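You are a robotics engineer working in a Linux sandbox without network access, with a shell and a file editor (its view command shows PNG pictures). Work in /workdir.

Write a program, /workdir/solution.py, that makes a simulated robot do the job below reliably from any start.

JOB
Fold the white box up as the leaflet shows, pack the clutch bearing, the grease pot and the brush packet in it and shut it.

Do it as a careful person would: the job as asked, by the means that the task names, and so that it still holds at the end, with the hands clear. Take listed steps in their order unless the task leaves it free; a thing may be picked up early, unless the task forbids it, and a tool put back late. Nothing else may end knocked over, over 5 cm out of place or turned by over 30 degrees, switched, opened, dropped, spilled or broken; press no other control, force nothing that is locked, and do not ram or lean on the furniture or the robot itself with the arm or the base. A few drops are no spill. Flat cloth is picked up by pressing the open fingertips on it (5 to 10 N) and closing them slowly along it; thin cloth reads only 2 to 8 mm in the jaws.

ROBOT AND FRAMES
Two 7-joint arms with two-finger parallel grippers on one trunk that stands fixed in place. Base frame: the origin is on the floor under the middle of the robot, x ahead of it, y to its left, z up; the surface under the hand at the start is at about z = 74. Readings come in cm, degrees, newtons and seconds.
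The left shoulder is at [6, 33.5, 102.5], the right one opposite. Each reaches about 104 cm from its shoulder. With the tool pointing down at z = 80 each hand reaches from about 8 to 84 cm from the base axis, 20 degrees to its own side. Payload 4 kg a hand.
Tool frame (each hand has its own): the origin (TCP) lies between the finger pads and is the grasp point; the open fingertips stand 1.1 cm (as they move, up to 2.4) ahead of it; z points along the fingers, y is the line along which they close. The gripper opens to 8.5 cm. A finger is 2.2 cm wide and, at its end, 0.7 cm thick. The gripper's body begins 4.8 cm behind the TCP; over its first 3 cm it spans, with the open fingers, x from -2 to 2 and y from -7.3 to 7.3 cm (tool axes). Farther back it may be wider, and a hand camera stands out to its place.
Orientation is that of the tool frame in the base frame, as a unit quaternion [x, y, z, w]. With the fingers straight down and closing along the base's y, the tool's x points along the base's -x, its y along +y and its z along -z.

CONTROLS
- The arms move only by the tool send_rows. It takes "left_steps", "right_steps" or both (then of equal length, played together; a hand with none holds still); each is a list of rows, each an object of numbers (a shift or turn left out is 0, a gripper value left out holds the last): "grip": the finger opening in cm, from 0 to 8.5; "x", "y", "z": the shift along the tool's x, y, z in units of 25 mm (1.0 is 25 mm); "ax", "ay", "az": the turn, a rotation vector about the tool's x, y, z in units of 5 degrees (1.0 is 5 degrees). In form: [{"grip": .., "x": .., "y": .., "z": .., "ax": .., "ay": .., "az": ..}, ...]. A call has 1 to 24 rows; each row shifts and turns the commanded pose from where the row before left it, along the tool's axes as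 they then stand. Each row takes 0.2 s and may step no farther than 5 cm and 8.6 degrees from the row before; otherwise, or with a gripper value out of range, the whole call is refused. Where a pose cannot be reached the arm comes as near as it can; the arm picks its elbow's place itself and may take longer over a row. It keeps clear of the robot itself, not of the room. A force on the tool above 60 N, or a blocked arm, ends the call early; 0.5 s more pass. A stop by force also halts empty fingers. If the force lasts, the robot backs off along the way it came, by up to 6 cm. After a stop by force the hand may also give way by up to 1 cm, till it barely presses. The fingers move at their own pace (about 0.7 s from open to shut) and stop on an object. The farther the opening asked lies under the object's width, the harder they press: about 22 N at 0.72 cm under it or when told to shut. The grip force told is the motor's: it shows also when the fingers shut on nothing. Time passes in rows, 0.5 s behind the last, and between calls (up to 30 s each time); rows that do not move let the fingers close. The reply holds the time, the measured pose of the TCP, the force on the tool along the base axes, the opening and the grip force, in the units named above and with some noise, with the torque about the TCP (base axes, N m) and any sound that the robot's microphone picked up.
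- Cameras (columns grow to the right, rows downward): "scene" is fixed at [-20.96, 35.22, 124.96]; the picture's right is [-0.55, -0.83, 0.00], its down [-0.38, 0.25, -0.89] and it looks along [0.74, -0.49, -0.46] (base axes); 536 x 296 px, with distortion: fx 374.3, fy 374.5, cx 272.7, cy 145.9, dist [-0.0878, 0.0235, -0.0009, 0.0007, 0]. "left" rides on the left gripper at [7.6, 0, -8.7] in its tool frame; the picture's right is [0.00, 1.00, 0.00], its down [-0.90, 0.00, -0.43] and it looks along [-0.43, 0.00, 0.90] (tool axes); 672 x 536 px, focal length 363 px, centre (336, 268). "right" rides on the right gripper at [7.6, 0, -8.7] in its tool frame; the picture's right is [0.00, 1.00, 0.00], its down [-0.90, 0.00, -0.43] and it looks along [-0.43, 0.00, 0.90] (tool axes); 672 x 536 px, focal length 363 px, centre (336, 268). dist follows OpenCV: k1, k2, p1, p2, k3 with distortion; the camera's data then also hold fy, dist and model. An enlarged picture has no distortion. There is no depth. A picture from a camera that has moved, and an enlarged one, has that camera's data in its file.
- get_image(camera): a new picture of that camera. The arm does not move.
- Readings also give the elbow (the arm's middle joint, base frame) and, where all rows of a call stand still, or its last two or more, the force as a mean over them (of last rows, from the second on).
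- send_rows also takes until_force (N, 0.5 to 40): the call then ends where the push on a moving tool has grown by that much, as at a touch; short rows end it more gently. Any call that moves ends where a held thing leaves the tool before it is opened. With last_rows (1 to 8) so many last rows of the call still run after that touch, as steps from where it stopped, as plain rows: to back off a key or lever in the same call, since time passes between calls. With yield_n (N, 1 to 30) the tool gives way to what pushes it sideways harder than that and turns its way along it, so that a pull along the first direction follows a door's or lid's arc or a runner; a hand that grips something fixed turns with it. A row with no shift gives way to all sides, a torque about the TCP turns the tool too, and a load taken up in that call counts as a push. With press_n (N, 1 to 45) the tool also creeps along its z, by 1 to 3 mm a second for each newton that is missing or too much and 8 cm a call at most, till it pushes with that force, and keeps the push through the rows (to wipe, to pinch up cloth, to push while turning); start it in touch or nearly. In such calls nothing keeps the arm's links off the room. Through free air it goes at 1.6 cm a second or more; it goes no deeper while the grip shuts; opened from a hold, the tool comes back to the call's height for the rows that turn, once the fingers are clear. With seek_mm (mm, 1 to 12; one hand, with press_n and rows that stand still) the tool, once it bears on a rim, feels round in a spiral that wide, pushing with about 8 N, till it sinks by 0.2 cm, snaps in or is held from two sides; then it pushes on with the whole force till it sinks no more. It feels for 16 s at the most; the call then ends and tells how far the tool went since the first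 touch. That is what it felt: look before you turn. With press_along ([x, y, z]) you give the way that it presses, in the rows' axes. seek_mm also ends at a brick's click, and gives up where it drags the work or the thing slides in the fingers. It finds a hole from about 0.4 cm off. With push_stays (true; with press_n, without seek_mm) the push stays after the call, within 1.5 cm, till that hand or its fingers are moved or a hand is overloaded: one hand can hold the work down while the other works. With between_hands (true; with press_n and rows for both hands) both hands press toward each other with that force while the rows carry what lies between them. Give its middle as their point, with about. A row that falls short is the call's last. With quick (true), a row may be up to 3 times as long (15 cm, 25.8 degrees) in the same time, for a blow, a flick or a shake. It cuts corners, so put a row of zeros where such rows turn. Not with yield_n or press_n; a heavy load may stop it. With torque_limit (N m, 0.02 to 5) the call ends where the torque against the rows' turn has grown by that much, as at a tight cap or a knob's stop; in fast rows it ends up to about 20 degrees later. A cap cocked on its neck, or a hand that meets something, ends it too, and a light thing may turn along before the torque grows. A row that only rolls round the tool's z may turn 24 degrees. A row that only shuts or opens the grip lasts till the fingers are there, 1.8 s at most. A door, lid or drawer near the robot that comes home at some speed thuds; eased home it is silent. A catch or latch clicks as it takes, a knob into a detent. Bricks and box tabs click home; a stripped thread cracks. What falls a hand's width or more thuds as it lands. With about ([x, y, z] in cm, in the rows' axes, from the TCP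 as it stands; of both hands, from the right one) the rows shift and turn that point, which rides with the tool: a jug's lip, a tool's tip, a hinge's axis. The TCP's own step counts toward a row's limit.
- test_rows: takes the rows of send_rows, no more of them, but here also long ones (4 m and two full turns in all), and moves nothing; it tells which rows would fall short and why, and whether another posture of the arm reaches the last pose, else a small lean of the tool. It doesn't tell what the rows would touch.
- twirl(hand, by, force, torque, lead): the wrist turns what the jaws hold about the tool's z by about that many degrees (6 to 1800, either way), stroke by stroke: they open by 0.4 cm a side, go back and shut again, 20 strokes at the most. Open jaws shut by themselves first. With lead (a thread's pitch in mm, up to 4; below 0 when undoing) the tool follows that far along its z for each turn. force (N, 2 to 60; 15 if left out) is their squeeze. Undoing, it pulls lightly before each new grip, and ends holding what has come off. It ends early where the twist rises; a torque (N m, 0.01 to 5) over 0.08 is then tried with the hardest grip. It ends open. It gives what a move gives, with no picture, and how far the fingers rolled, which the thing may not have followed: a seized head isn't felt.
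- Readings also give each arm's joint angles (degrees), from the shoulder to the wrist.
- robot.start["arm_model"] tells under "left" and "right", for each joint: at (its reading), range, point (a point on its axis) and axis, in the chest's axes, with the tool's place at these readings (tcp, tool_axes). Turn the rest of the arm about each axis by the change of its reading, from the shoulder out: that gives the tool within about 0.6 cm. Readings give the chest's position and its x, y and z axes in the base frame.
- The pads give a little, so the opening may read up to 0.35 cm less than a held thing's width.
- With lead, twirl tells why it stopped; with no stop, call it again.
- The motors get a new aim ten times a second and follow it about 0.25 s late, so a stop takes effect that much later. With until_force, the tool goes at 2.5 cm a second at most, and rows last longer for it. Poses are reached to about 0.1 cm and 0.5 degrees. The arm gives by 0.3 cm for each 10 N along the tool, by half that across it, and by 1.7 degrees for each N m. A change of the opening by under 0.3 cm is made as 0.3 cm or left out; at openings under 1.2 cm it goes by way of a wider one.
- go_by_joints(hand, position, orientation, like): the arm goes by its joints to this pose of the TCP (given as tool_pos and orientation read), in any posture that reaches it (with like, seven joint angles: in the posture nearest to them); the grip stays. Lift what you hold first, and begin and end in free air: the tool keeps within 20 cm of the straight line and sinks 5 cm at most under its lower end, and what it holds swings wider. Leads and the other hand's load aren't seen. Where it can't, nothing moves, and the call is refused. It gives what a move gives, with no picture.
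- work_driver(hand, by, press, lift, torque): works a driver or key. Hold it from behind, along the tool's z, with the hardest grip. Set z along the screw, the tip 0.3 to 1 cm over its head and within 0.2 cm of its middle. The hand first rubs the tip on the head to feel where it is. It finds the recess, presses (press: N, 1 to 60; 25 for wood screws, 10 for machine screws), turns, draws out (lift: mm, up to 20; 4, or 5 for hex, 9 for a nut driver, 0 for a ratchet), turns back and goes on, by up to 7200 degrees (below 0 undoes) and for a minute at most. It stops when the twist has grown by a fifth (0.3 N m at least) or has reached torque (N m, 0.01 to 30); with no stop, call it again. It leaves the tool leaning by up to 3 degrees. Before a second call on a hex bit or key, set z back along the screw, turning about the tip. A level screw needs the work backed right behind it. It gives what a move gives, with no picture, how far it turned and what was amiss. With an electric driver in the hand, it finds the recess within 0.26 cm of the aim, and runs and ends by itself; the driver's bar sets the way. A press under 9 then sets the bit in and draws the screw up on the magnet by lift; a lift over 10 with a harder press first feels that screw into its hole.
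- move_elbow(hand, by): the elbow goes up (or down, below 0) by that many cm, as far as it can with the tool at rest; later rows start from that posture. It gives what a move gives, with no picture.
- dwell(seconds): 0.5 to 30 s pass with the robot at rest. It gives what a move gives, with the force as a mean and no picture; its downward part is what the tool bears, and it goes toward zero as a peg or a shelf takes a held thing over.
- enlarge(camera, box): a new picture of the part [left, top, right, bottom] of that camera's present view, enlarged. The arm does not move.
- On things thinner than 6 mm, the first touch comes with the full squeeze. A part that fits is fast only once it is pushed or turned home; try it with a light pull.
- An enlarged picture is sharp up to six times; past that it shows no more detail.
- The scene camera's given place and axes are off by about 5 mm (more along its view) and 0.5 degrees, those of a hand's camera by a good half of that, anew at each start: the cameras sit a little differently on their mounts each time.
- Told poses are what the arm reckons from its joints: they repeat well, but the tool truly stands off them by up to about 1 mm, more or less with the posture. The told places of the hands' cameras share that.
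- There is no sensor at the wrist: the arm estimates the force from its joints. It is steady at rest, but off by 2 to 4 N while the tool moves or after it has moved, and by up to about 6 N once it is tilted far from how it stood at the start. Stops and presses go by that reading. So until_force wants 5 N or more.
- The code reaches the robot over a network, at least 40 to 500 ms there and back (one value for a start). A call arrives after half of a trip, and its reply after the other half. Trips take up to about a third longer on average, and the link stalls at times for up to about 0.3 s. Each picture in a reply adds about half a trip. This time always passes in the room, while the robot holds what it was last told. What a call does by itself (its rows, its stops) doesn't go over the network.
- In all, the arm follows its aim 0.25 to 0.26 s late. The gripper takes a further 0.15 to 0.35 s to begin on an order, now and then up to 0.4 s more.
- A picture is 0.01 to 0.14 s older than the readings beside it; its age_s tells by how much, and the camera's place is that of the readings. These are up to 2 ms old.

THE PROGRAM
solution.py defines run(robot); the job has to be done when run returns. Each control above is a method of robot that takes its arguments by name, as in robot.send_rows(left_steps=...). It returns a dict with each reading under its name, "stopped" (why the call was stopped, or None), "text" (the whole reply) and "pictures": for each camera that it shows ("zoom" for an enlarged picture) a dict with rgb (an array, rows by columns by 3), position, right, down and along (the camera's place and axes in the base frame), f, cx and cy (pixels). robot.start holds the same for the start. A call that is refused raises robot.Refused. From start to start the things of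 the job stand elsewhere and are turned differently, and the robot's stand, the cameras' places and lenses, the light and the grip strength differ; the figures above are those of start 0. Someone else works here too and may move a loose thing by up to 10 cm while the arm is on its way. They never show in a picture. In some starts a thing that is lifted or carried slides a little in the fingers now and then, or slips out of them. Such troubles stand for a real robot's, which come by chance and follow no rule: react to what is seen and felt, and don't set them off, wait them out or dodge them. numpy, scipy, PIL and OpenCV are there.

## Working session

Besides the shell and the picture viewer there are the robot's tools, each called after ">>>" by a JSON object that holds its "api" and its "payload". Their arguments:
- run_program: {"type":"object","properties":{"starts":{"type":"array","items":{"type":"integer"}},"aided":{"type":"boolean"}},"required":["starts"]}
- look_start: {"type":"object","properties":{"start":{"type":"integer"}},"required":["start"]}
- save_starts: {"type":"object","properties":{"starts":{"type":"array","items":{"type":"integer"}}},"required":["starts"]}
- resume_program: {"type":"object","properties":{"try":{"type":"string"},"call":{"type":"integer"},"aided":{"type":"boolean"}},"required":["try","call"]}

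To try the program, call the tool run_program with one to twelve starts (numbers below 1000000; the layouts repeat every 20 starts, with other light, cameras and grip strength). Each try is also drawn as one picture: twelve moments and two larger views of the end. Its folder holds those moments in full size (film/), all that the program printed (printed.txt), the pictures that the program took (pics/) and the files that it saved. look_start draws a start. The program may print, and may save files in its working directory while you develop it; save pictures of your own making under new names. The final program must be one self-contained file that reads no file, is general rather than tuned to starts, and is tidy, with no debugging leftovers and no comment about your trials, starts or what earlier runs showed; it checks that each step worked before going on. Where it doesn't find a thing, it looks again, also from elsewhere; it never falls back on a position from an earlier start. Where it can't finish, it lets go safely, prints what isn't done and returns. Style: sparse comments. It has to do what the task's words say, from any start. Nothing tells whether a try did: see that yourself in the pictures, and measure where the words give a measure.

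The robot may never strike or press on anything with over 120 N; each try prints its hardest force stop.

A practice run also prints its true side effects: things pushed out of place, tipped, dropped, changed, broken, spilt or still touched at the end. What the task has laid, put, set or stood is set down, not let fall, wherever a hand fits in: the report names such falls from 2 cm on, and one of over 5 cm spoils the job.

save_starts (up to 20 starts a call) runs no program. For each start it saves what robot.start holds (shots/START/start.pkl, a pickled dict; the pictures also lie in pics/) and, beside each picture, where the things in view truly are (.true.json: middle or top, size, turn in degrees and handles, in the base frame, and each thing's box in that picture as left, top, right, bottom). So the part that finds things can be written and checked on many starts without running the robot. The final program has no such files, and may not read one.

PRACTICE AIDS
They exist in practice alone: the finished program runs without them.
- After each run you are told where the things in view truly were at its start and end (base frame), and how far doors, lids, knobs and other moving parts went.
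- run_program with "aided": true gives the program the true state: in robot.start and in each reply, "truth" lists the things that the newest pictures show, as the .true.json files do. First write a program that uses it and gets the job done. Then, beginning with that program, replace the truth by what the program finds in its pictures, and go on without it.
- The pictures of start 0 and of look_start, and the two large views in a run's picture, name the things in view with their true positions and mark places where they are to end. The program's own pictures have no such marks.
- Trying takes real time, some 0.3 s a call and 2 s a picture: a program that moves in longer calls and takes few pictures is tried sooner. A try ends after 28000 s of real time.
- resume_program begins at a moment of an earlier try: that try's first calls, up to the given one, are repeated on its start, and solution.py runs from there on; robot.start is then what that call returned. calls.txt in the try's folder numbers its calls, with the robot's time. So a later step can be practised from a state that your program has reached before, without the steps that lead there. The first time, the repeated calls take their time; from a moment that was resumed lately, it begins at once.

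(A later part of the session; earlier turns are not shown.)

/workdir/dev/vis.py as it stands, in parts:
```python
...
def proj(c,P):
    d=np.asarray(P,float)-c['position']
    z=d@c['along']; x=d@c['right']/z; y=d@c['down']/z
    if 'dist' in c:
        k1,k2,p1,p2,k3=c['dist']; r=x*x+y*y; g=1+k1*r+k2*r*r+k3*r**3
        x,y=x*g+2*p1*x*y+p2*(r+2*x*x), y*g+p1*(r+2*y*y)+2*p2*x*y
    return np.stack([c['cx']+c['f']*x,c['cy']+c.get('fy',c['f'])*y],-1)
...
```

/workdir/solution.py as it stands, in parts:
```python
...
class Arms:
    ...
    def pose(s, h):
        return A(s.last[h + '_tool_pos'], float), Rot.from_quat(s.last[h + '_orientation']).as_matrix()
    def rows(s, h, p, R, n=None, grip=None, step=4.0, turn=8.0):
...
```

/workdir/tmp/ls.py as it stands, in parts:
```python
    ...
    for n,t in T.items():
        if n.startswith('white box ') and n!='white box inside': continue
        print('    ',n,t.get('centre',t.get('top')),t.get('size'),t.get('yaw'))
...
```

View /workdir/tmp/a.png

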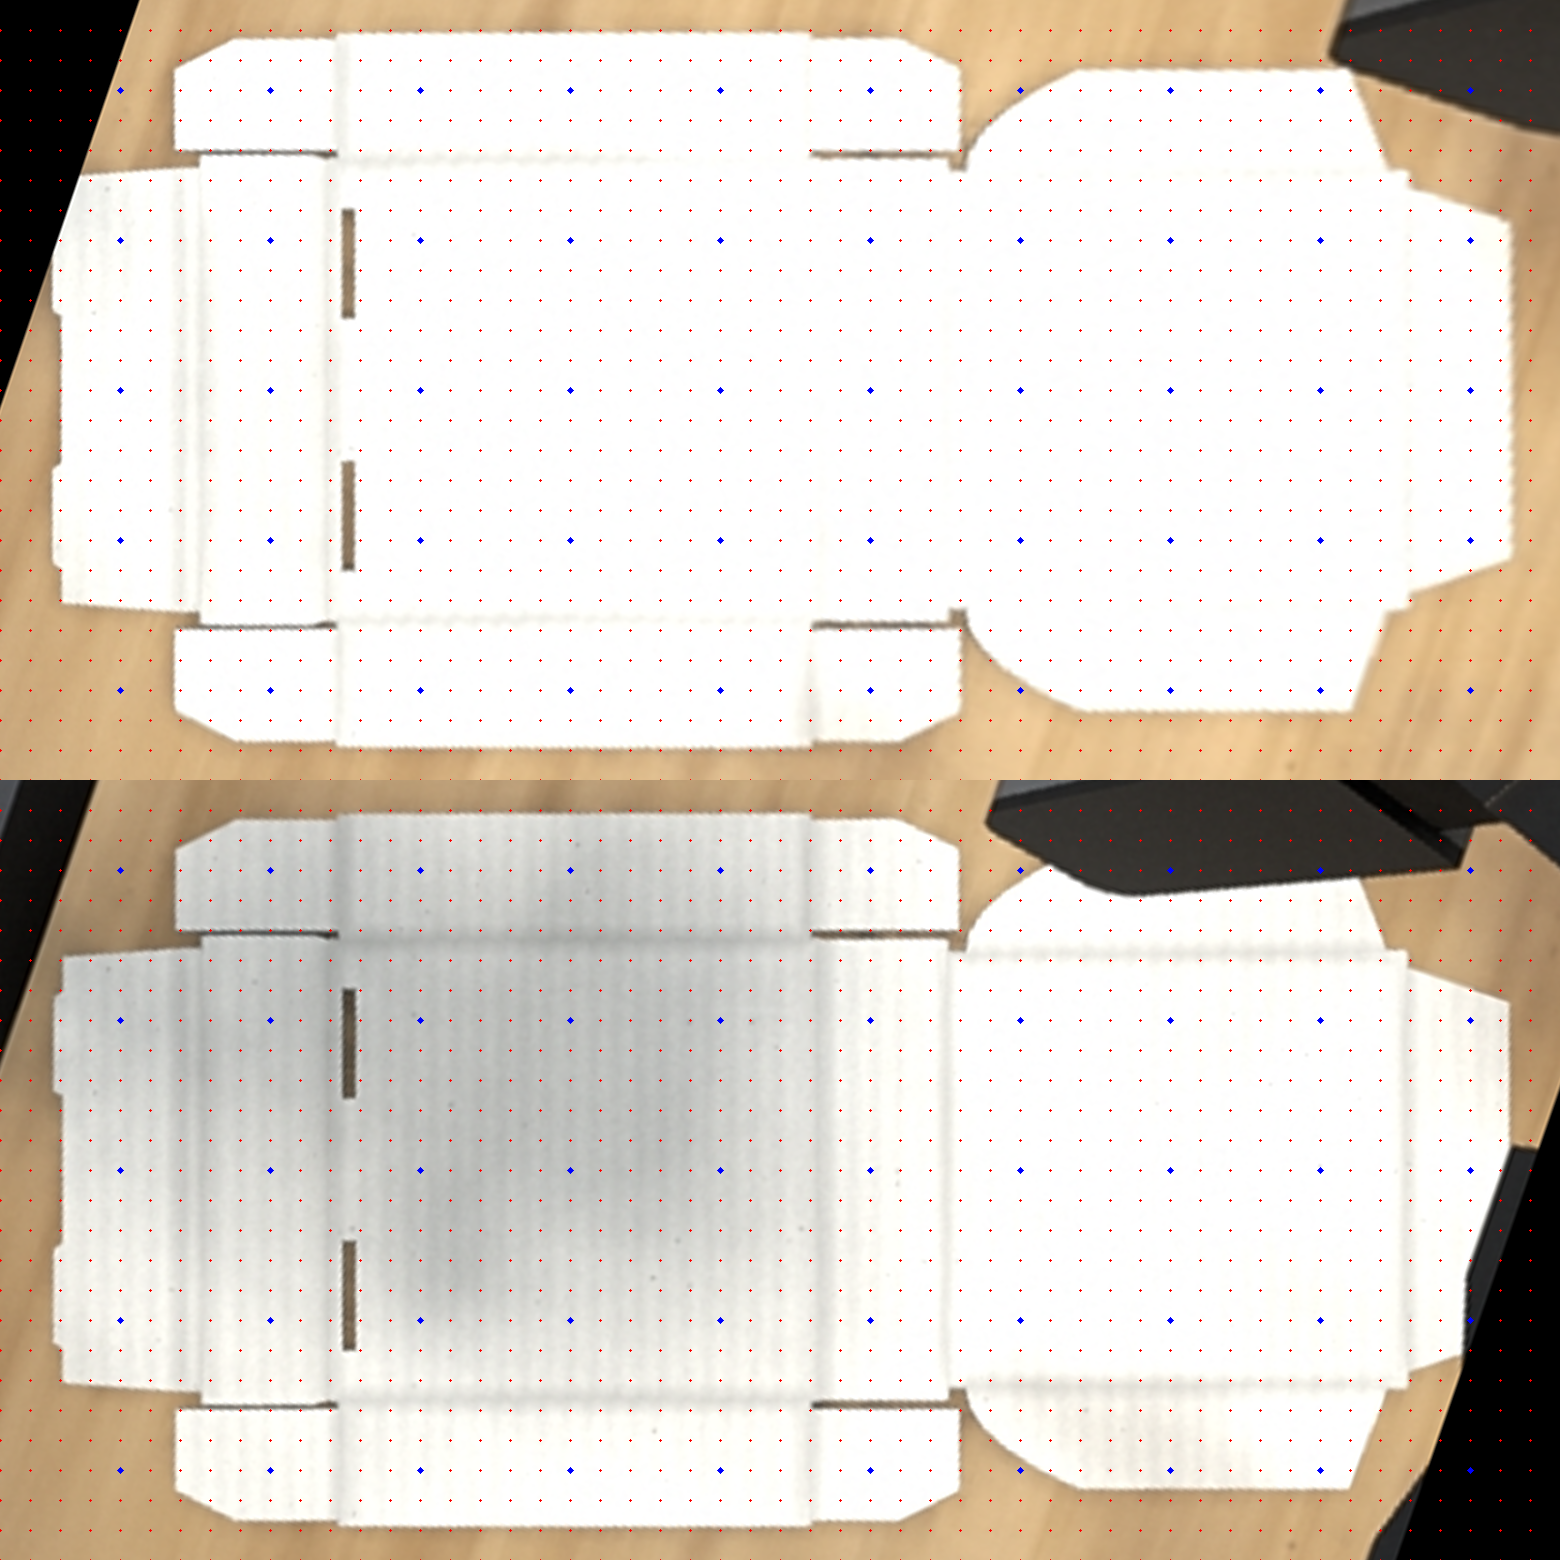

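```bash
cd /workdir; cat > dev/base.py <<'E'
import numpy as np
from scipy.spatial.transform import Rotation as Rot

A = np.array
X, Y, Z = np.eye(3)
DOWN = A([[-1., 0, 0], [0, 1, 0], [0, 0, -1]])
TIP = 2.4
np.set_printoptions(precision=2, suppress=True, linewidth=200)

def unit(v):
    v = A(v, float)
    return v / np.linalg.norm(v)

def rot(axis, deg):
    return Rot.from_rotvec(unit(axis) * np.radians(deg)).as_matrix()

def frame(z, x=None, y=None):
    z = unit(z)
    if x is not None:
        y = unit(np.cross(z, x))
    else:
        y = unit(A(y, float) - z * np.dot(y, z))
    return np.column_stack([np.cross(y, z), y, z])

class Arms:
    def __init__(s, robot):
        s.r = robot
        s.last = robot.start
        s.cmd = {}
        s.o, s.B = np.zeros(3), np.eye(3)
        for h in ('left', 'right'):
            s.cmd[h] = s.pose(h)
    def pose(s, h):
        return A(s.last[h + '_tool_pos'], float), Rot.from_quat(s.last[h + '_orientation']).as_matrix()
    def force(s, h):
        return s.B.T @ A(s.last[h + '_ft_force'], float)
    def tip(s, h, off=(0, 0, TIP)):
        p, R = s.pose(h)
        return s.B.T @ (p + R @ A(off) - s.o)
    def world(s, t, R, off=(0, 0, TIP)):
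        R = s.B @ R
        return s.o + s.B @ A(t, float) - R @ A(off, float), R
    def rows(s, p0, R0, p, R, n=None, grip=None, step=4.0, turn=8.0):
        rv = Rot.from_matrix(R0.T @ R).as_rotvec()
        if n is None:
            n = int(max(1, np.ceil(np.linalg.norm(p - p0) / step), np.ceil(np.degrees(np.linalg.norm(rv)) / turn)))
        out = []
        for i in range(n):
            Ri = R0 @ Rot.from_rotvec(rv * i / n).as_matrix()
            d = Ri.T @ (p - p0) / n / 2.5
            a = np.degrees(rv) / n / 5
            row = dict(x=d[0], y=d[1], z=d[2], ax=a[0], ay=a[1], az=a[2])
            if grip is not None:
                row['grip'] = grip
            out.append({k: float(v) for k, v in row.items()})
        return out
    def path(s, h, poses, grip=None, step=4.0, turn=8.0, **kw):
        rows, cur = [], s.cmd[h]
        for p, R in poses:
            rows += s.rows(*cur, p, R, grip=grip, step=step, turn=turn)
            cur = (p, R)
        for i in range(0, len(rows), 24):
            s.last = s.r.send_rows(**{h + '_steps': rows[i:i + 24]}, **kw)
            if s.last['stopped']:
                break
        p, R = s.pose(h)
        err = np.linalg.norm(p - cur[0])
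        if s.last['stopped'] or err > 0.8:
            if not kw: print('  !', h, s.last['stopped'], 'err', round(err, 2), s.last['text'].split('time:')[0])
            s.cmd[h] = (p, R)
        else:
            s.cmd[h] = cur
        return s.last
    def go(s, h, t, R, off=(0, 0, TIP), **kw):
        return s.path(h, [s.world(t, R, off)], **kw)
    def truth(s):
        return {t['name'].replace('white box ', ''): t for t in s.last.get('truth', [])}
    def angles(s):
        T = s.truth()
        b = T.get('white box')
        ab = lambda n: ''.join(w[0] for w in n.split()).upper() if ' ' in n else n
        return ' '.join('%s=%.0f' % (ab(n), t['now']) for n, t in sorted(T.items()) if 'now' in t and abs(t['now']) > 0.4) + (' box %s %s t%s' % (b['centre'], b['yaw'], b['tilt']) if b else '')
    def boxtruth(s):
        T = s.truth()
        b = T['white box']
        s.o = A([*b['centre'][:2], 74.0]); s.B = rot(Z, b['yaw'] + 90)
    def say(s, tag, h):
        print(tag, h[0], s.tip(h), 'F', s.force(h), s.angles())
    def snap(s, cam='scene', at=(0, 0, 2), r=20):
        if cam != 'scene':
            s.last = s.r.get_image(camera=cam); return
        c = s.r.start['pictures'].get('scene') or s.r.get_image(camera='scene')['pictures']['scene']
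        s.r.start['pictures']['scene'] = c
        d = s.o + s.B @ A(at, float) - c['position']
        z = d @ c['along']; x = c['cx'] + c['f'] * (d @ c['right']) / z; y = c['cy'] + c['f'] * (d @ c['down']) / z
        w = c['f'] * r / z; H, W = c['rgb'].shape[:2]
        s.last = s.r.enlarge(camera='scene', box=[int(max(0, x - w)), int(max(0, y - w * .65)), int(min(W, x + w)), int(min(H, y + w * .5))])
E
cat > dev/e1.py <<'E'
def run(robot):
    a = Arms(robot); a.boxtruth()
    RL = rot(X, -30) @ DOWN
    a.go('right', [0, -14, 10], DOWN, grip=0)
    a.go('left', [0, 3, 8], RL, grip=0); a.say('above', 'left')
    a.go('left', [0, 3, 1.5], RL); a.say('above', 'left')
    a.go('left', [0, 3, -0.5], RL, step=0.2, until_force=8); a.say('touch', 'left'); print(a.last['stopped'])
    a.last = robot.dwell(seconds=0.5); a.say('rest', 'left')
    a.go('right', [0, -13.5, 1.5], DOWN); a.say('above', 'right')
    a.go('right', [0, -13.5, -0.8], DOWN, step=0.1, until_force=6); a.say('touch', 'right')
    a.last = robot.dwell(seconds=0.5); a.say('rest', 'right')
    z0 = a.tip('right')[2]
    a.snap(); 
    for dz in (0.05, 0.1, 0.15, 0.2):
        a.go('right', [0, -13.5, z0 + dz], DOWN); a.say('up', 'right')
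    for v in np.arange(-13, -12.2, 0.1):
        a.go('right', [0, v, z0 + 0.2], DOWN); a.say('in %.1f' % v, 'right')
    a.snap()
    for th in range(3, 130, 6):
        t = np.radians(th)
        a.go('right', [0, -7.7 - 0.7 - 3.9 * np.cos(t), z0 + 0.2 + 3.9 * np.sin(t) * 0.8], DOWN); a.say('arc %d' % th, 'right')
        if th in (15, 45, 93): a.snap()
    a.go('right', [0, -16, 8], DOWN); a.say('off', 'right'); a.snap();  a.say('off', 'right')
E
cat dev/base.py dev/e1.py > solution.py
```

```text
(no output)
```

>>> {"api": "run_program", "payload": {"starts": [4], "aided": true}}

```text
start 4: the program crashed; ended at 48 s after 50 calls; force stops 0; side effects: spares box is still touched; picture: runs/004_start4/film.png
truly, at the start (base frame, cm): white box middle [43.9, -13.9, 74.1], turned -93.0 degrees; clutch bearing middle [38.2, 7.2, 74.9], turned -96.0 degrees; white box inside top [44.1, -13.9, 74.3], turned -93.0 degrees; grease pot middle [45.5, 6.6, 74.9], turned 104.0 degrees; brush packet middle [53.5, 9.8, 74.9], turned -26.0 degrees; white box right back ear middle [53.5, -24.2, 74.1], turned to 0.0 degrees (shut 90.0, open 0.0); white box right lid wing middle [63.7, -23.9, 74.1], turned to 0.0 degrees (shut 90.0, open 0.0); white box right side middle [43.3, -23.7, 74.1], turned to 0.0 degrees (shut 90.0, open 0.0); white box back wall middle [54.2, -14.5, 74.1], turned to -0.0 degrees (shut 90.0, open 0.0); white box lid middle [63.9, -15.1, 74.1], turned to 0.0 degrees (shut 90.0, open 0.0); box leaflet middle [66.8, -53.1, 87.3], turned -89.0 degrees; white box left back ear middle [54.7, -4.8, 74.1], turned to 0.0 degrees (shut 90.0, open 0.0); red t-shirt middle [64.1, 38.0, 79.3], its own corners (two of the hem,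 then the upper outer ends) [[73.5, 35.2, 74.2], [68.7, 37.1, 74.1], [73.9, 46.1, 75.3], [71.9, 42.7, 74.4]], the middle of its top edge [61.6, 37.7, 83.3], 11% lying open; white box left side middle [44.5, -4.2, 74.1], turned to 0.0 degrees (shut 90.0, open 0.0); white box lid flap middle [73.2, -15.6, 74.1], turned to 0.0 degrees (shut 90.0, open 0.0); white box right front ear middle [32.9, -23.0, 74.1], turned to -0.0 degrees (shut 90.0, open 0.0)
truly, at the end (base frame, cm): white box middle [43.9, -13.9, 74.2], turned -93.0 degrees; clutch bearing middle [38.2, 7.2, 74.9], turned -96.0 degrees; white box inside top [44.1, -13.9, 74.3], turned -93.0 degrees; grease pot middle [45.5, 6.6, 74.9], turned 104.0 degrees; brush packet middle [53.5, 9.8, 74.9], turned -26.0 degrees; white box left side middle [44.5, -4.1, 74.2], turned to 0.0 degrees (shut 90.0, open 0.0); white box front wall middle [33.7, -13.3, 74.2], turned to 0.0 degrees (shut 90.0, open 0.0); white box back wall middle [54.2, -14.5, 74.2], turned to -0.0 degrees (shut 90.0, open 0.0); white box left back ear middle [54.7, -4.8, 74.2], turned to 0.0 degrees (shut 90.0, open 0.0); white box right side middle [43.4, -23.6, 74.2], turned to -0.0 degrees (shut 90.0, open 0.0); white box left front ear middle [34.1, -3.5, 74.2], turned to 0.0 degrees (shut 90.0, open 0.0); white box wall top middle [31.3, -13.1, 74.2], turned to -0.0 degrees (shut 90.0, open 0.0); white box right back ear middle [53.6, -24.2, 74.2], turned to 0.0 degrees (shut 90.0, open 0.0); white box inner wall middle [28.9, -13.0, 74.2], turned to -0.0 degrees (shut 90.0, open 0.0); white box right front ear middle [32.9, -23.0, 74.2], turned to 0.0 degrees (shut 90.0, open 0.0); white box lid middle [63.9, -15.1, 74.2], turned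 to 0.0 degrees (shut 90.0, open 0.0)
truly, parts that move: white box right back ear turns from 90 (shut) to 0 (open) degrees: 0 at the start, 0 to 0 on the way, 0 at the end; white box right lid wing turns from 90 (shut) to 0 (open) degrees: 0 at the start, 0 to 0 on the way, 0 at the end; white box right side turns from 90 (shut) to 0 (open) degrees: 0 at the start, 0 to 0 on the way, -0 at the end; white box back wall turns from 90 (shut) to 0 (open) degrees: -0 at the start, -0 to -0 on the way, -0 at the end; white box lid turns from 90 (shut) to 0 (open) degrees: 0 at the start, 0 to 0 on the way, 0 at the end; white box left back ear turns from 90 (shut) to 0 (open) degrees: 0 at the start, 0 to 0 on the way, 0 at the end; white box left side turns from 90 (shut) to 0 (open) degrees: 0 at the start, 0 to 0 on the way, 0 at the end; white box lid flap turns from 90 (shut) to 0 (open) degrees: 0 at the start, 0 to 0 on the way, 0 at the end
 F [ 0.62 -0.37 -2.1 ]  box [43.9, -13.9, 74.2] -93.0 t0
arc 33 r [ -0.01 -11.66   1.86] F [ 1.21 -0.24 -1.1 ]  box [43.9, -13.9, 74.2] -93.0 t0
arc 39 r [  0.04 -11.42   2.07] F [-0.72 -1.64 -1.  ]  box [43.9, -13.9, 74.2] -93.0 t0
arc 45 r [  0.03 -11.15   2.32] F [-0.26 -0.71 -1.1 ]  box [43.9, -13.9, 74.2] -93.0 t0
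arc 51 r [ -0.01 -10.84   2.57] F [ 0.23 -0.49 -0.1 ]  box [43.9, -13.9, 74.2] -93.0 t0
arc 57 r [ -0.03 -10.54   2.81] F [ 1.1  -1.94 -0.6 ]  box [43.9, -13.9, 74.2] -93.0 t0
arc 63 r [ -0.04 -10.21   2.92] F [ 0.16 -1.09 -0.9 ]  box [43.9, -13.9, 74.2] -93.0 t0
arc 69 r [ 0.03 -9.76  3.1 ] F [ 0.15 -0.99 -0.6 ]  box [43.9, -13.9, 74.2] -93.0 t0
arc 75 r [-0.03 -9.45  3.21] F [ 1.44 -0.73 -1.  ]  box [43.9, -13.9, 74.2] -93.0 t0
arc 81 r [-0.01 -9.05  3.21] F [ 1.07 -1.35 -0.3 ]  box [43.9, -13.9, 74.2] -93.0 t0
arc 87 r [-0.   -8.56  3.27] F [-0.03 -1.4  -0.3 ]  box [43.9, -13.9, 74.2] -93.0 t0
arc 93 r [ 0.05 -8.23  3.28] F [-0.26 -0.81 -0.5 ]  box [43.9, -13.9, 74.2] -93.0 t0
arc 99 r [-0.01 -7.81  3.27] F [-1.29 -2.17  0.  ]  box [43.9, -13.9, 74.2] -93.0 t0
arc 105 r [-0.01 -7.41  3.21] F [-0.07 -0.5   1.  ]  box [43.9, -13.9, 74.2] -93.0 t0
arc 111 r [ 0.05 -7.04  3.08] F [ 0.98 -1.45  0.7 ]  box [43.9, -13.9, 74.2] -93.0 t0
arc 117 r [ 0.06 -6.65  2.95] F [-0.21 -1.81  0.8 ]  box [43.9, -13.9, 74.2] -93.0 t0
arc 123 r [ 0.03 -6.28  2.78] F [-0.05 -1.    0.  ]  box [43.9, -13.9, 74.2] -93.0 t0
arc 129 r [ 0.07 -5.96  2.6 ] F [-0.24 -1.11 -0.9 ]  box [43.9, -13.9, 74.2] -93.0 t0
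off r [ -0.07 -15.99   8.05] F [ 0.02 -0.3  -0.1 ]  box [43.9, -13.9, 74.1] -93.0 t0
Traceback (most recent call last):
  File "solution.py", line 120, in run
    a.go('right', [0, -16, 8], DOWN); a.say('off', 'right'); a.snap();  a.say('off', 'right')
                                                                        ~~~~~^^^^^^^^^^^^^^^^
  File "solution.py", line 88, in say
    print(tag, h[0], s.tip(h), 'F', s.force(h), s.angles())
                     ~~~~~^^^
  File "solution.py", line 38, in tip
    p, R = s.pose(h)
           ~~~~~~^^^
  File "solution.py", line 34, in pose
    return A(s.last[h + '_tool_pos'], float), Rot.from_quat(s.last[h + '_orientation']).as_matrix()
             ~~~~~~^^^^^^^^^^^^^^^^^
KeyError: 'right_tool_pos'
```

```bash
cd /workdir; head -32 runs/004_start4/printed.txt; cat > dev/sheet.py <<'E'
import sys,glob
from PIL import Image, ImageDraw
run=sorted(glob.glob('/workdir/runs/%s*'%sys.argv[1]))[-1] if sys.argv[1]!='last' else sorted(glob.glob('/workdir/runs/*'),key=lambda p:int(p.split('/')[-1].split('_')[0]))[-1]
pat=sys.argv[2] if len(sys.argv)>2 else 'zoom'
fs=[f for f in sorted(glob.glob(run+'/pics/*.png')) if any(p in f.split('/')[-1] for p in pat.split(',')) and not f.split('/')[-1].startswith('000')]
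if len(sys.argv)>3: fs=eval('fs['+sys.argv[3]+']') if ':' in sys.argv[3] else [fs[int(i)] for i in sys.argv[3].split(',')]
n=len(fs); cols=int(sys.argv[4]) if len(sys.argv)>4 else (2 if n<=4 else 3 if n<=9 else 4)
w=min(672,1400//cols); ims=[]
for f in fs:
    im=Image.open(f).convert('RGB')
    if 'left' in f or 'right' in f: im=im.rotate(180)
    im=im.resize((w,int(im.height*w/im.width)),Image.LANCZOS); ImageDraw.Draw(im).text((3,3),f.split('/')[-1],fill=(255,0,0)); ims.append(im)
rows=[ims[i:i+cols] for i in range(0,n,cols)]
H=sum(max(i.height for i in r) for r in rows)
W=Image.new('RGB',(w*cols,H)); y=0
for r in rows:
    for k,im in enumerate(r): W.paste(im,(k*w,y))
    y+=max(i.height for i in r)
W.save('/workdir/tmp/a.png'); print(run,n,W.size)
E
python3 dev/sheet.py last
```

```text
above l [0.01 3.08 8.04] F [ 2.78  0.55 -1.4 ]  box [43.9, -13.9, 74.1] -93.0 t0
above l [-0.01  2.96  1.54] F [-0.37  1.28 -2.5 ]  box [43.9, -13.9, 74.1] -93.0 t0
touch l [0.02 2.97 0.49] F [-0.29  1.79 -0.9 ]  box [43.9, -14.0, 74.1] -93.0 t0
stopped in row 10 (left hand): the force on the tool changed by as much as was asked; the commanded pose now lies on the row's line, as far along as the tool got
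rest l [0.03 2.97 0.49] F [-0.08  1.5  -1.  ]  box [43.9, -14.0, 74.1] -93.0 t0
above r [ -0.06 -13.5    1.56] F [0.72 1.64 0.9 ]  box [43.9, -14.0, 74.1] -93.0 t0
touch r [ -0.02 -13.48  -0.02] F [ 0.87 -1.36  0.5 ]  box [43.9, -14.0, 74.1] -93.0 t0
rest r [ -0.01 -13.49  -0.02] F [ 0.78 -1.46  0.2 ]  box [43.9, -14.0, 74.1] -93.0 t0
up r [ -0.01 -13.49  -0.02] F [ 0.87 -1.36  0.2 ]  box [43.9, -14.0, 74.1] -93.0 t0
up r [ -0.01 -13.47   0.1 ] F [ 1.45 -0.83 -0.3 ]  box [43.9, -14.0, 74.1] -93.0 t0
up r [ -0.01 -13.48   0.09] F [ 1.35 -0.83 -0.2 ]  box [43.9, -14.0, 74.1] -93.0 t0
up r [ -0.02 -13.46   0.2 ] F [ 0.76 -1.06 -1.3 ]  box [43.9, -14.0, 74.1] -93.0 t0
in -13.0 r [ -0.02 -13.03   0.21] F [ 0.17 -1.39 -0.1 ]  box [43.9, -14.0, 74.1] -93.0 t0
in -12.9 r [ -0.04 -12.87   0.19] F [ 0.48 -1.58 -0.1 ]  box [43.9, -14.0, 74.1] -93.0 t0
in -12.8 r [  0.05 -12.79   0.22] F [ 0.04 -0.8  -0.3 ]  box [43.9, -14.0, 74.1] -93.0 t0
in -12.7 r [ -0.05 -12.71   0.2 ] F [ 0.07 -1.3  -0.1 ]  box [43.9, -14.0, 74.1] -93.0 t0
in -12.6 r [  0.02 -12.65   0.21] F [-0.13 -1.41 -0.2 ]  box [43.9, -14.0, 74.1] -93.0 t0
in -12.5 r [ -0.02 -12.51   0.2 ] F [ 0.08 -1.6  -0.2 ]  box [43.9, -14.0, 74.1] -93.0 t0
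in -12.4 r [ -0.01 -12.41   0.23] F [-0.  -1.9  1.8]  box [43.9, -13.9, 74.2] -93.0 t0
in -12.3 r [ -0.   -12.38   0.24] F [ 0.08 -1.6   1.4 ]  box [43.9, -13.9, 74.2] -93.0 t0
in -12.2 r [ -0.01 -12.31   0.24] F [ 0.52 -2.28  3.3 ]  box [43.9, -13.9, 74.2] -93.0 t0
arc 3 r [ -0.01 -12.29   0.32] F [ 0.25 -0.99 -0.2 ]  box [43.9, -13.9, 74.2] -93.0 t0
arc 9 r [  0.01 -12.32   0.65] F [ 0.42 -0.38 -1.  ]  box [43.9, -13.9, 74.2] -93.0 t0
arc 15 r [  0.03 -12.18   0.96] F [ 0.12 -0.39 -0.7 ]  box [43.9, -13.9, 74.2] -93.0 t0
arc 21 r [  0.02 -12.02   1.31] F [-0.36 -0.72 -0.6 ]  box [43.9, -13.9, 74.2] -93.0 t0
arc 27 r [  0.   -11.89   1.6 ] F [ 0.62 -0.37 -2.1 ]  box [43.9, -13.9, 74.2] -93.0 t0
arc 33 r [ -0.01 -11.66   1.86] F [ 1.21 -0.24 -1.1 ]  box [43.9, -13.9, 74.2] -93.0 t0
arc 39 r [  0.04 -11.42   2.07] F [-0.72 -1.64 -1.  ]  box [43.9, -13.9, 74.2] -93.0 t0
arc 45 r [  0.03 -11.15   2.32] F [-0.26 -0.71 -1.1 ]  box [43.9, -13.9, 74.2] -93.0 t0
arc 51 r [ -0.01 -10.84   2.57] F [ 0.23 -0.49 -0.1 ]  box [43.9, -13.9, 74.2] -93.0 t0
arc 57 r [ -0.03 -10.54   2.81] F [ 1.1  -1.94 -0.6 ]  box [43.9, -13.9, 74.2] -93.0 t0
arc 63 r [ -0.04 -10.21   2.92] F [ 0.16 -1.09 -0.9 ]  box [43.9, -13.9, 74.2] -93.0 t0
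/workdir/runs/004_start4 6 (1398, 510)
```

View /workdir/tmp/a.png

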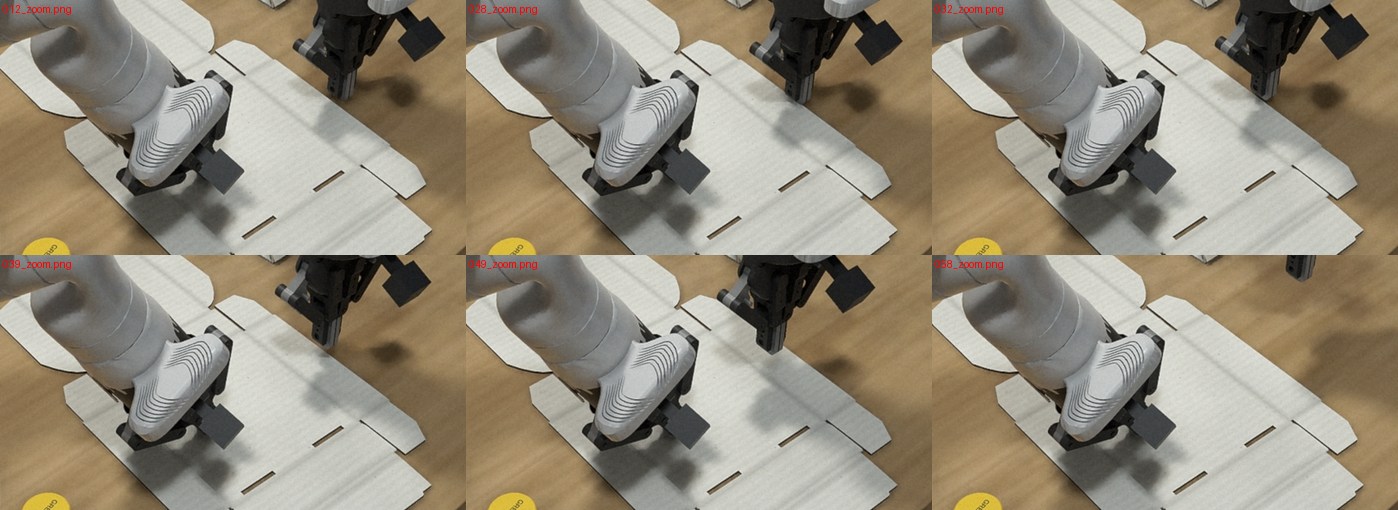

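```bash
cd /workdir; python3 - <<'E'
s=open('dev/base.py').read()
s=s.replace("s.last = s.r.get_image(camera=cam); return","s.last = {**s.last, **s.r.get_image(camera=cam)}; return")
s=s.replace("s.last = s.r.enlarge(camera='scene', box=[int(max(0, x - w)), int(max(0, y - w * .65)), int(min(W, x + w)), int(min(H, y + w * .5))])","s.last = {**s.last, **s.r.enlarge(camera='scene', box=[int(max(0, x - w)), int(max(0, y - w * .65)), int(min(W, x + w)), int(min(H, y + w * .5))])}")
open('dev/base.py','w').write(s)
E
cat > dev/e1.py <<'E'
def run(robot):
    a = Arms(robot)
    c = robot.start['pictures']['scene']
    P = A([30, -8, 92.])
    al = unit(P - c['position'])
    zt = unit(-Z + al * al[2])
    side = np.cross(zt, al)
    a.go('left', [50, 35, 100], DOWN)
    for x, g in ((-al, 0), (-al, 8.5), (-side, 0)):
        R = frame(zt, x=x)
        o = a.go('right', P, R, off=(0, 0, 0), grip=g)
        o = a.go('right', P, R, off=(0, 0, 0), grip=g)
        print(o['right_tool_pos'], o['right_orientation'], o['right_finger_gap'])
        a.snap(at=P - zt * 7, r=22)
        a.snap(at=P - zt * 1, r=9)
    a.boxtruth()
    RL = rot(X, -30) @ DOWN
    a.go('right', [0, -14, 10], DOWN, grip=0)
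    a.go('left', [0, 3, 8], RL, grip=0)
    a.go('left', [0, 3, 1.2], RL)
    a.go('left', [0, 3, -0.5], RL, step=0.2, until_force=8); a.say('touch', 'left')
    a.go('left', a.tip('left') - [0, 0, 0.3], RL); a.say('press', 'left')
    a.go('right', [0, -13.2, 1.0], DOWN)
    a.go('right', [0, -13.2, -0.8], DOWN, step=0.1, until_force=6); a.say('touch', 'right')
    z0 = a.tip('right')[2]
    a.snap(r=12, at=(0,-10,2))
    for v in np.arange(-12.8, -12.2, 0.1):
        a.go('right', [0, v, z0], DOWN); a.say('in %.1f' % v, 'right')
    for th in list(range(2, 20, 3)) + list(range(20, 140, 10)):
        t = np.radians(th)
        a.go('right', [0, -7.7 - 0.7 - 3.85 * np.cos(t), z0 + 3.85 * np.sin(t) * 0.8], DOWN); a.say('arc %d' % th, 'right')
        if th in (17, 90): a.snap(r=12, at=(0,-10,2))
    a.go('right', [0, -16, 8], DOWN); a.say('off', 'right')
E
cat dev/base.py dev/e1.py > solution.py
```

```text
(no output)
```

>>> {"api": "run_program", "payload": {"starts": [4], "aided": true}}

```text
start 4: the program ran to its end; ended at 51 s after 49 calls; force stops 0; side effects: spares box is still touched; picture: runs/005_start4/film.png
truly, at the start (base frame, cm): white box middle [43.9, -13.9, 74.1], turned -93.0 degrees; clutch bearing middle [38.2, 7.2, 74.9], turned -96.0 degrees; white box inside top [44.1, -13.9, 74.3], turned -93.0 degrees; grease pot middle [45.5, 6.6, 74.9], turned 104.0 degrees; brush packet middle [53.5, 9.8, 74.9], turned -26.0 degrees; white box right back ear middle [53.5, -24.2, 74.1], turned to 0.0 degrees (shut 90.0, open 0.0); white box right lid wing middle [63.7, -23.9, 74.1], turned to 0.0 degrees (shut 90.0, open 0.0); white box right side middle [43.3, -23.7, 74.1], turned to 0.0 degrees (shut 90.0, open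 0.0); white box back wall middle [54.2, -14.5, 74.1], turned to -0.0 degrees (shut 90.0, open 0.0); white box lid middle [63.9, -15.1, 74.1], turned to 0.0 degrees (shut 90.0, open 0.0); box leaflet middle [66.8, -53.1, 87.3], turned -89.0 degrees; white box left back ear middle [54.7, -4.8, 74.1], turned to 0.0 degrees (shut 90.0, open 0.0); red t-shirt middle [64.1, 38.0, 79.3], its own corners (two of the hem, then the upper outer ends) [[73.5, 35.2, 74.2], [68.7, 37.1, 74.1], [73.9, 46.1, 75.3], [71.9, 42.7, 74.4]], the middle of its top edge [61.6, 37.7, 83.3], 11% lying open; white box left side middle [44.5, -4.2, 74.1], turned to 0.0 degrees (shut 90.0, open 0.0); white box lid flap middle [73.2, -15.6, 74.1], turned to 0.0 degrees (shut 90.0, open 0.0); white box right front ear middle [32.9, -23.0, 74.1], turned to -0.0 degrees (shut 90.0, open 0.0)
truly, at the end (base frame, cm): white box middle [43.9, -13.6, 74.1], turned -94.0 degrees; clutch bearing middle [38.2, 7.2, 74.9], turned -96.0 degrees; white box inside top [44.1, -13.7, 74.3], turned -94.0 degrees; grease pot middle [45.5, 6.6, 74.9], turned 104.0 degrees; brush packet middle [53.5, 9.8, 74.9], turned -26.0 degrees; white box left side middle [44.6, -3.9, 74.2], turned to 0.0 degrees (shut 90.0, open 0.0); white box front wall middle [33.7, -13.0, 74.2], turned to 0.0 degrees (shut 90.0, open 0.0); white box back wall middle [54.2, -14.3, 74.1], turned to -0.0 degrees (shut 90.0, open 0.0); white box left front ear middle [34.1, -3.3, 74.2], turned to 0.0 degrees (shut 90.0, open 0.0); white box left back ear middle [54.7, -4.6, 74.2], turned to 0.0 degrees (shut 90.0, open 0.0); white box right side middle [43.3, -23.4, 74.2], turned to 0.1 degrees (shut 90.0, open 0.0); white box wall top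 middle [31.3, -12.8, 74.2], turned to 0.0 degrees (shut 90.0, open 0.0); white box inner wall middle [28.9, -12.7, 74.2], turned to -0.0 degrees (shut 90.0, open 0.0); white box right back ear middle [53.5, -24.0, 74.2], turned to 0.0 degrees (shut 90.0, open 0.0); white box right front ear middle [32.9, -22.7, 74.2], turned to 0.0 degrees (shut 90.0, open 0.0); white box lid middle [63.9, -14.9, 74.1], turned to 0.0 degrees (shut 90.0, open 0.0)
truly, parts that move: white box right back ear turns from 90 (shut) to 0 (open) degrees: 0 at the start, 0 to 0 on the way, 0 at the end; white box right lid wing turns from 90 (shut) to 0 (open) degrees: 0 at the start, 0 to 0 on the way, 0 at the end; white box right side turns from 90 (shut) to 0 (open) degrees: 0 at the start, 0 to 0.1 on the way, 0.1 at the end; white box back wall turns from 90 (shut) to 0 (open) degrees: -0 at the start, -0 to -0 on the way, -0 at the end; white box lid turns from 90 (shut) to 0 (open) degrees: 0 at the start, 0 to 0 on the way, 0 at the end; white box left back ear turns from 90 (shut) to 0 (open) degrees: 0 at the start, 0 to 0 on the way, 0 at the end; white box left side turns from 90 (shut) to 0 (open) degrees: 0 at the start, 0 to 0 on the way, 0 at the end; white box lid flap turns from 90 (shut) to 0 (open) degrees: 0 at the start, 0 to 0 on the way, 0 at the end
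09  1.7   0.8 ]  box [43.9, -13.9, 74.1] -93.0 t0
press l [-0.09  2.98  0.43] F [-1.34  2.63  4.3 ]  box [43.9, -13.9, 74.1] -93.0 t0
touch r [ -0.12 -13.22   0.  ] F [ 0.51 -0.17 -0.1 ]  box [43.9, -13.9, 74.1] -93.0 t0
in -12.8 r [  0.11 -12.84   0.  ] F [ 0.06 -1.1   0.3 ]  box [43.9, -13.9, 74.1] -93.0 t0
in -12.7 r [  0.09 -12.7   -0.01] F [ 0.79 -1.76 -0.8 ]  box [43.9, -13.9, 74.1] -93.0 t0
in -12.6 r [  0.09 -12.71  -0.01] F [ 0.79 -1.76 -0.9 ]  box [43.9, -13.9, 74.1] -93.0 t0
in -12.5 r [  0.07 -12.56  -0.01] F [ 0.75 -0.96 -1.  ]  box [43.9, -13.9, 74.1] -93.0 t0
in -12.4 r [  0.14 -12.49   0.01] F [ 1.08 -1.55 -0.9 ]  box [43.9, -13.9, 74.1] -93.0 t0
in -12.3 r [  0.1  -12.41   0.01] F [-0.12 -3.51 -0.7 ]  box [43.9, -13.8, 74.1] -93.0 t0
in -12.2 r [  0.14 -12.24   0.03] F [ 0.3  -1.89 -1.3 ]  box [43.9, -13.6, 74.1] -94.0 t0
arc 2 r [  0.11 -12.25   0.12] F [ 0.37 -1.28 -0.1 ]  box [43.9, -13.6, 74.1] -94.0 t0
arc 5 r [  0.12 -12.26   0.25] F [ 0.72 -2.27 -0.5 ]  box [43.9, -13.6, 74.1] -94.0 t0
arc 8 r [  0.1  -12.23   0.43] F [ 0.03 -0.5  -1.5 ]  box [43.9, -13.6, 74.1] -94.0 t0
arc 11 r [  0.15 -12.23   0.58] F [ 0.02 -0.4  -1.9 ]  box [43.9, -13.6, 74.1] -94.0 t0
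arc 14 r [  0.09 -12.25   0.71] F [ 0.63 -0.47 -1.6 ]  box [43.9, -13.6, 74.1] -94.0 t0
arc 17 r [  0.16 -12.12   0.86] F [ 0.65 -0.87 -1.5 ]  box [43.9, -13.6, 74.1] -94.0 t0
arc 20 r [  0.12 -12.12   0.99] F [-0.15 -1.01 -0.9 ]  box [43.9, -13.6, 74.1] -94.0 t0
arc 30 r [  0.15 -11.78   1.54] F [-0.52  0.37 -1.3 ]  box [43.9, -13.6, 74.1] -94.0 t0
arc 40 r [  0.09 -11.44   1.96] F [-0.84 -1.15 -0.4 ]  box [43.9, -13.6, 74.1] -94.0 t0
arc 50 r [  0.05 -10.95   2.34] F [ 0.76 -1.16 -0.1 ]  box [43.9, -13.6, 74.1] -94.0 t0
arc 60 r [  0.09 -10.36   2.7 ] F [ 1.38 -1.53 -0.8 ]  box [43.9, -13.6, 74.1] -94.0 t0
arc 70 r [ 0.12 -9.81  2.91] F [ 0.39 -1.68 -0.9 ]  box [43.9, -13.6, 74.1] -94.0 t0
arc 80 r [ 0.07 -9.18  3.  ] F [-0.23 -1.31 -0.1 ]  box [43.9, -13.6, 74.1] -94.0 t0
arc 90 r [ 0.13 -8.49  3.04] F [-0.26 -0.81 -1.7 ]  box [43.9, -13.6, 74.1] -94.0 t0
arc 100 r [ 0.09 -7.81  3.05] F [ 0.76 -1.06 -0.5 ]  box [43.9, -13.6, 74.1] -94.0 t0
arc 110 r [ 0.05 -7.18  2.91] F [ 0.09 -1.8  -0.2 ]  box [43.9, -13.6, 74.1] -94.0 t0
arc 120 r [ 0.13 -6.58  2.65] F [ 0.32 -2.29 -0.8 ]  box [43.9, -13.6, 74.1] -94.0 t0
arc 130 r [ 0.15 -6.01  2.32] F [-0.08 -0.4   0.1 ]  box [43.9, -13.6, 74.1] -94.0 t0
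off r [  0.07 -16.14   8.02] F [-0.09 -0.2  -0.5 ]  box [43.9, -13.6, 74.1] -94.0 t0
```

```bash
cd /workdir; head -12 runs/005_start4/printed.txt; python3 dev/sheet.py last zoom 0:6 2
```

```text
[29.99, -8.07, 92.02] [0.41, 0.83, 0.169, -0.339] 0.0
[29.99, -8.07, 92.02] [0.409, 0.83, 0.168, -0.338] 8.52
[29.99, -7.99, 92.01] [0.876, 0.297, -0.122, -0.359] 0.0
touch l [-0.08  2.97  0.47] F [-0.09  1.7   0.8 ]  box [43.9, -13.9, 74.1] -93.0 t0
press l [-0.09  2.98  0.43] F [-1.34  2.63  4.3 ]  box [43.9, -13.9, 74.1] -93.0 t0
touch r [ -0.12 -13.22   0.  ] F [ 0.51 -0.17 -0.1 ]  box [43.9, -13.9, 74.1] -93.0 t0
in -12.8 r [  0.11 -12.84   0.  ] F [ 0.06 -1.1   0.3 ]  box [43.9, -13.9, 74.1] -93.0 t0
in -12.7 r [  0.09 -12.7   -0.01] F [ 0.79 -1.76 -0.8 ]  box [43.9, -13.9, 74.1] -93.0 t0
in -12.6 r [  0.09 -12.71  -0.01] F [ 0.79 -1.76 -0.9 ]  box [43.9, -13.9, 74.1] -93.0 t0
in -12.5 r [  0.07 -12.56  -0.01] F [ 0.75 -0.96 -1.  ]  box [43.9, -13.9, 74.1] -93.0 t0
in -12.4 r [  0.14 -12.49   0.01] F [ 1.08 -1.55 -0.9 ]  box [43.9, -13.9, 74.1] -93.0 t0
in -12.3 r [  0.1  -12.41   0.01] F [-0.12 -3.51 -0.7 ]  box [43.9, -13.8, 74.1] -93.0 t0
/workdir/runs/005_start4 6 (1344, 1104)
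```

View /workdir/tmp/a.png

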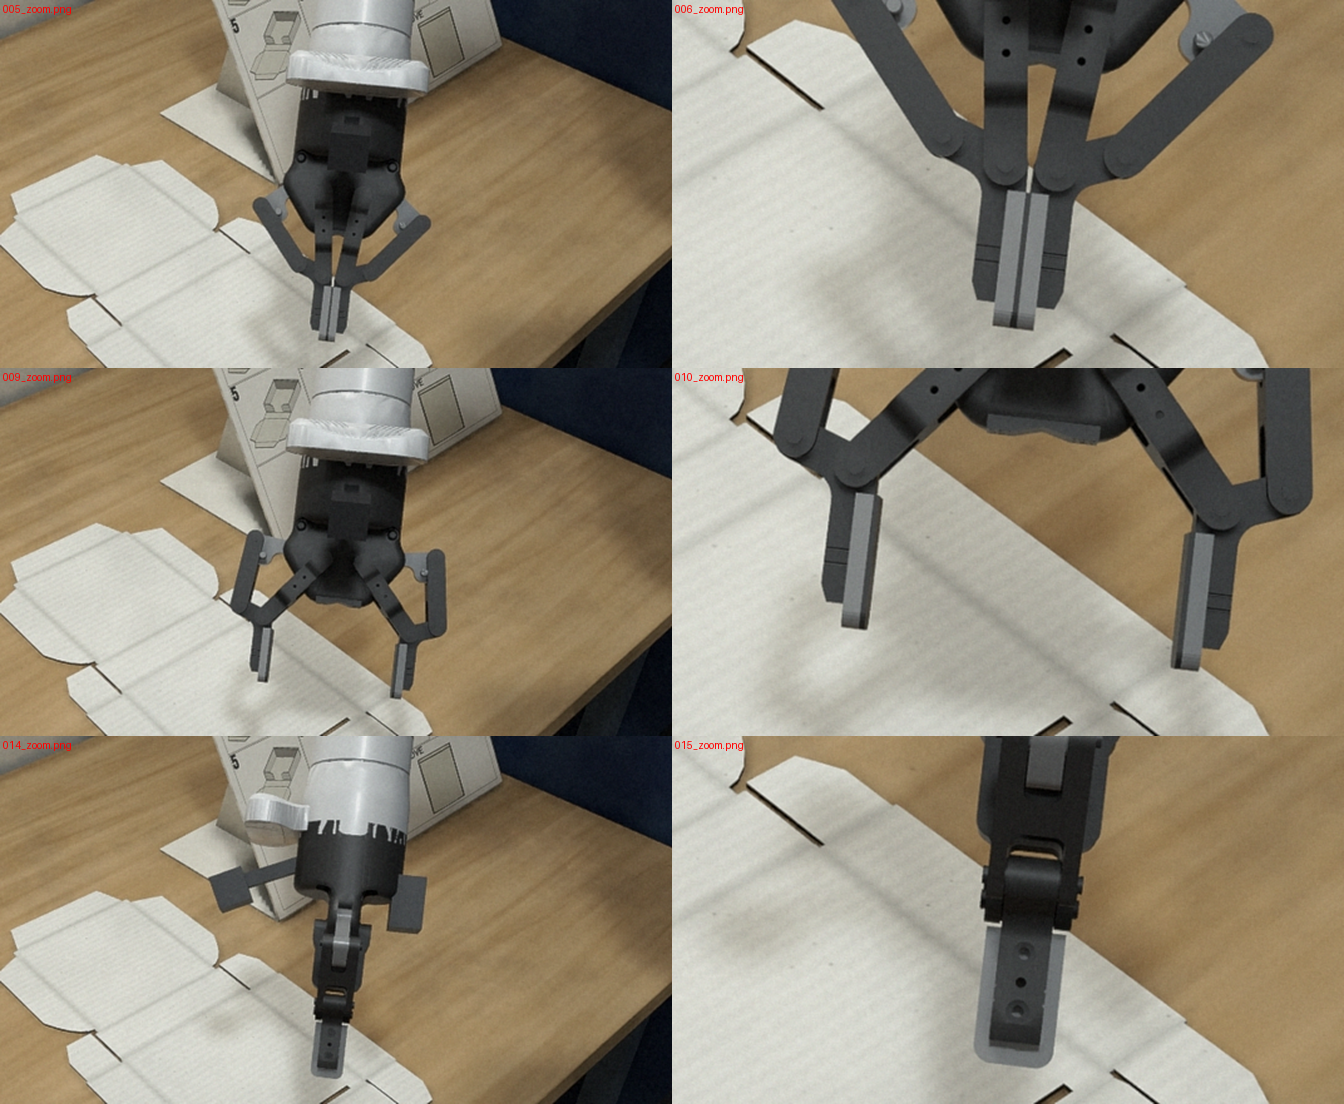

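```bash
cd /workdir; cat > dev/e1.py <<'E'
def run(robot):
    a = Arms(robot)
    a.boxtruth()
    RL = rot(X, -25) @ DOWN
    a.go('right', [0, -14, 10], DOWN, grip=0)
    a.go('left', [0, 3, 8], RL, grip=0)
    a.go('left', [0, 3, 1.2], RL)
    a.go('left', [0, 3, -0.5], RL, step=0.2, until_force=8); a.say('touch', 'left')
    a.go('left', a.tip('left') - [0, 0, 0.9], RL); a.say('press', 'left')
    for name, R, half in (('flat', DOWN, .75), ('side', rot(Z, 90) @ DOWN, 1.1), ('tilt', rot(X, 10) @ DOWN, .75)):
        v0 = -11.87 - half
        a.go('right', [0, v0 - 1, 3], R)
        a.go('right', [0, v0 - 1, 1.0], R)
        a.go('right', [0, v0 - 1, -0.8], R, step=0.1, until_force=6); a.say(name, 'right')
        z0 = a.tip('right')[2]
        for v in (0, .3, .5):
            a.go('right', [0, v0 + v, z0], R); a.say('in %.1f' % v, 'right')
        for z in (.1, .2, .3, .5, .8, 1.2):
            a.go('right', [0, v0 + .5 + z * z / 8, z0 + z], R); a.say('up %.1f' % z, 'right')
        a.snap(r=12, at=(0,-10,2))
        a.go('right', [0, -14, 3], R); a.say('off', 'right')
E
cat dev/base.py dev/e1.py > solution.py
```

```text
(no output)
```

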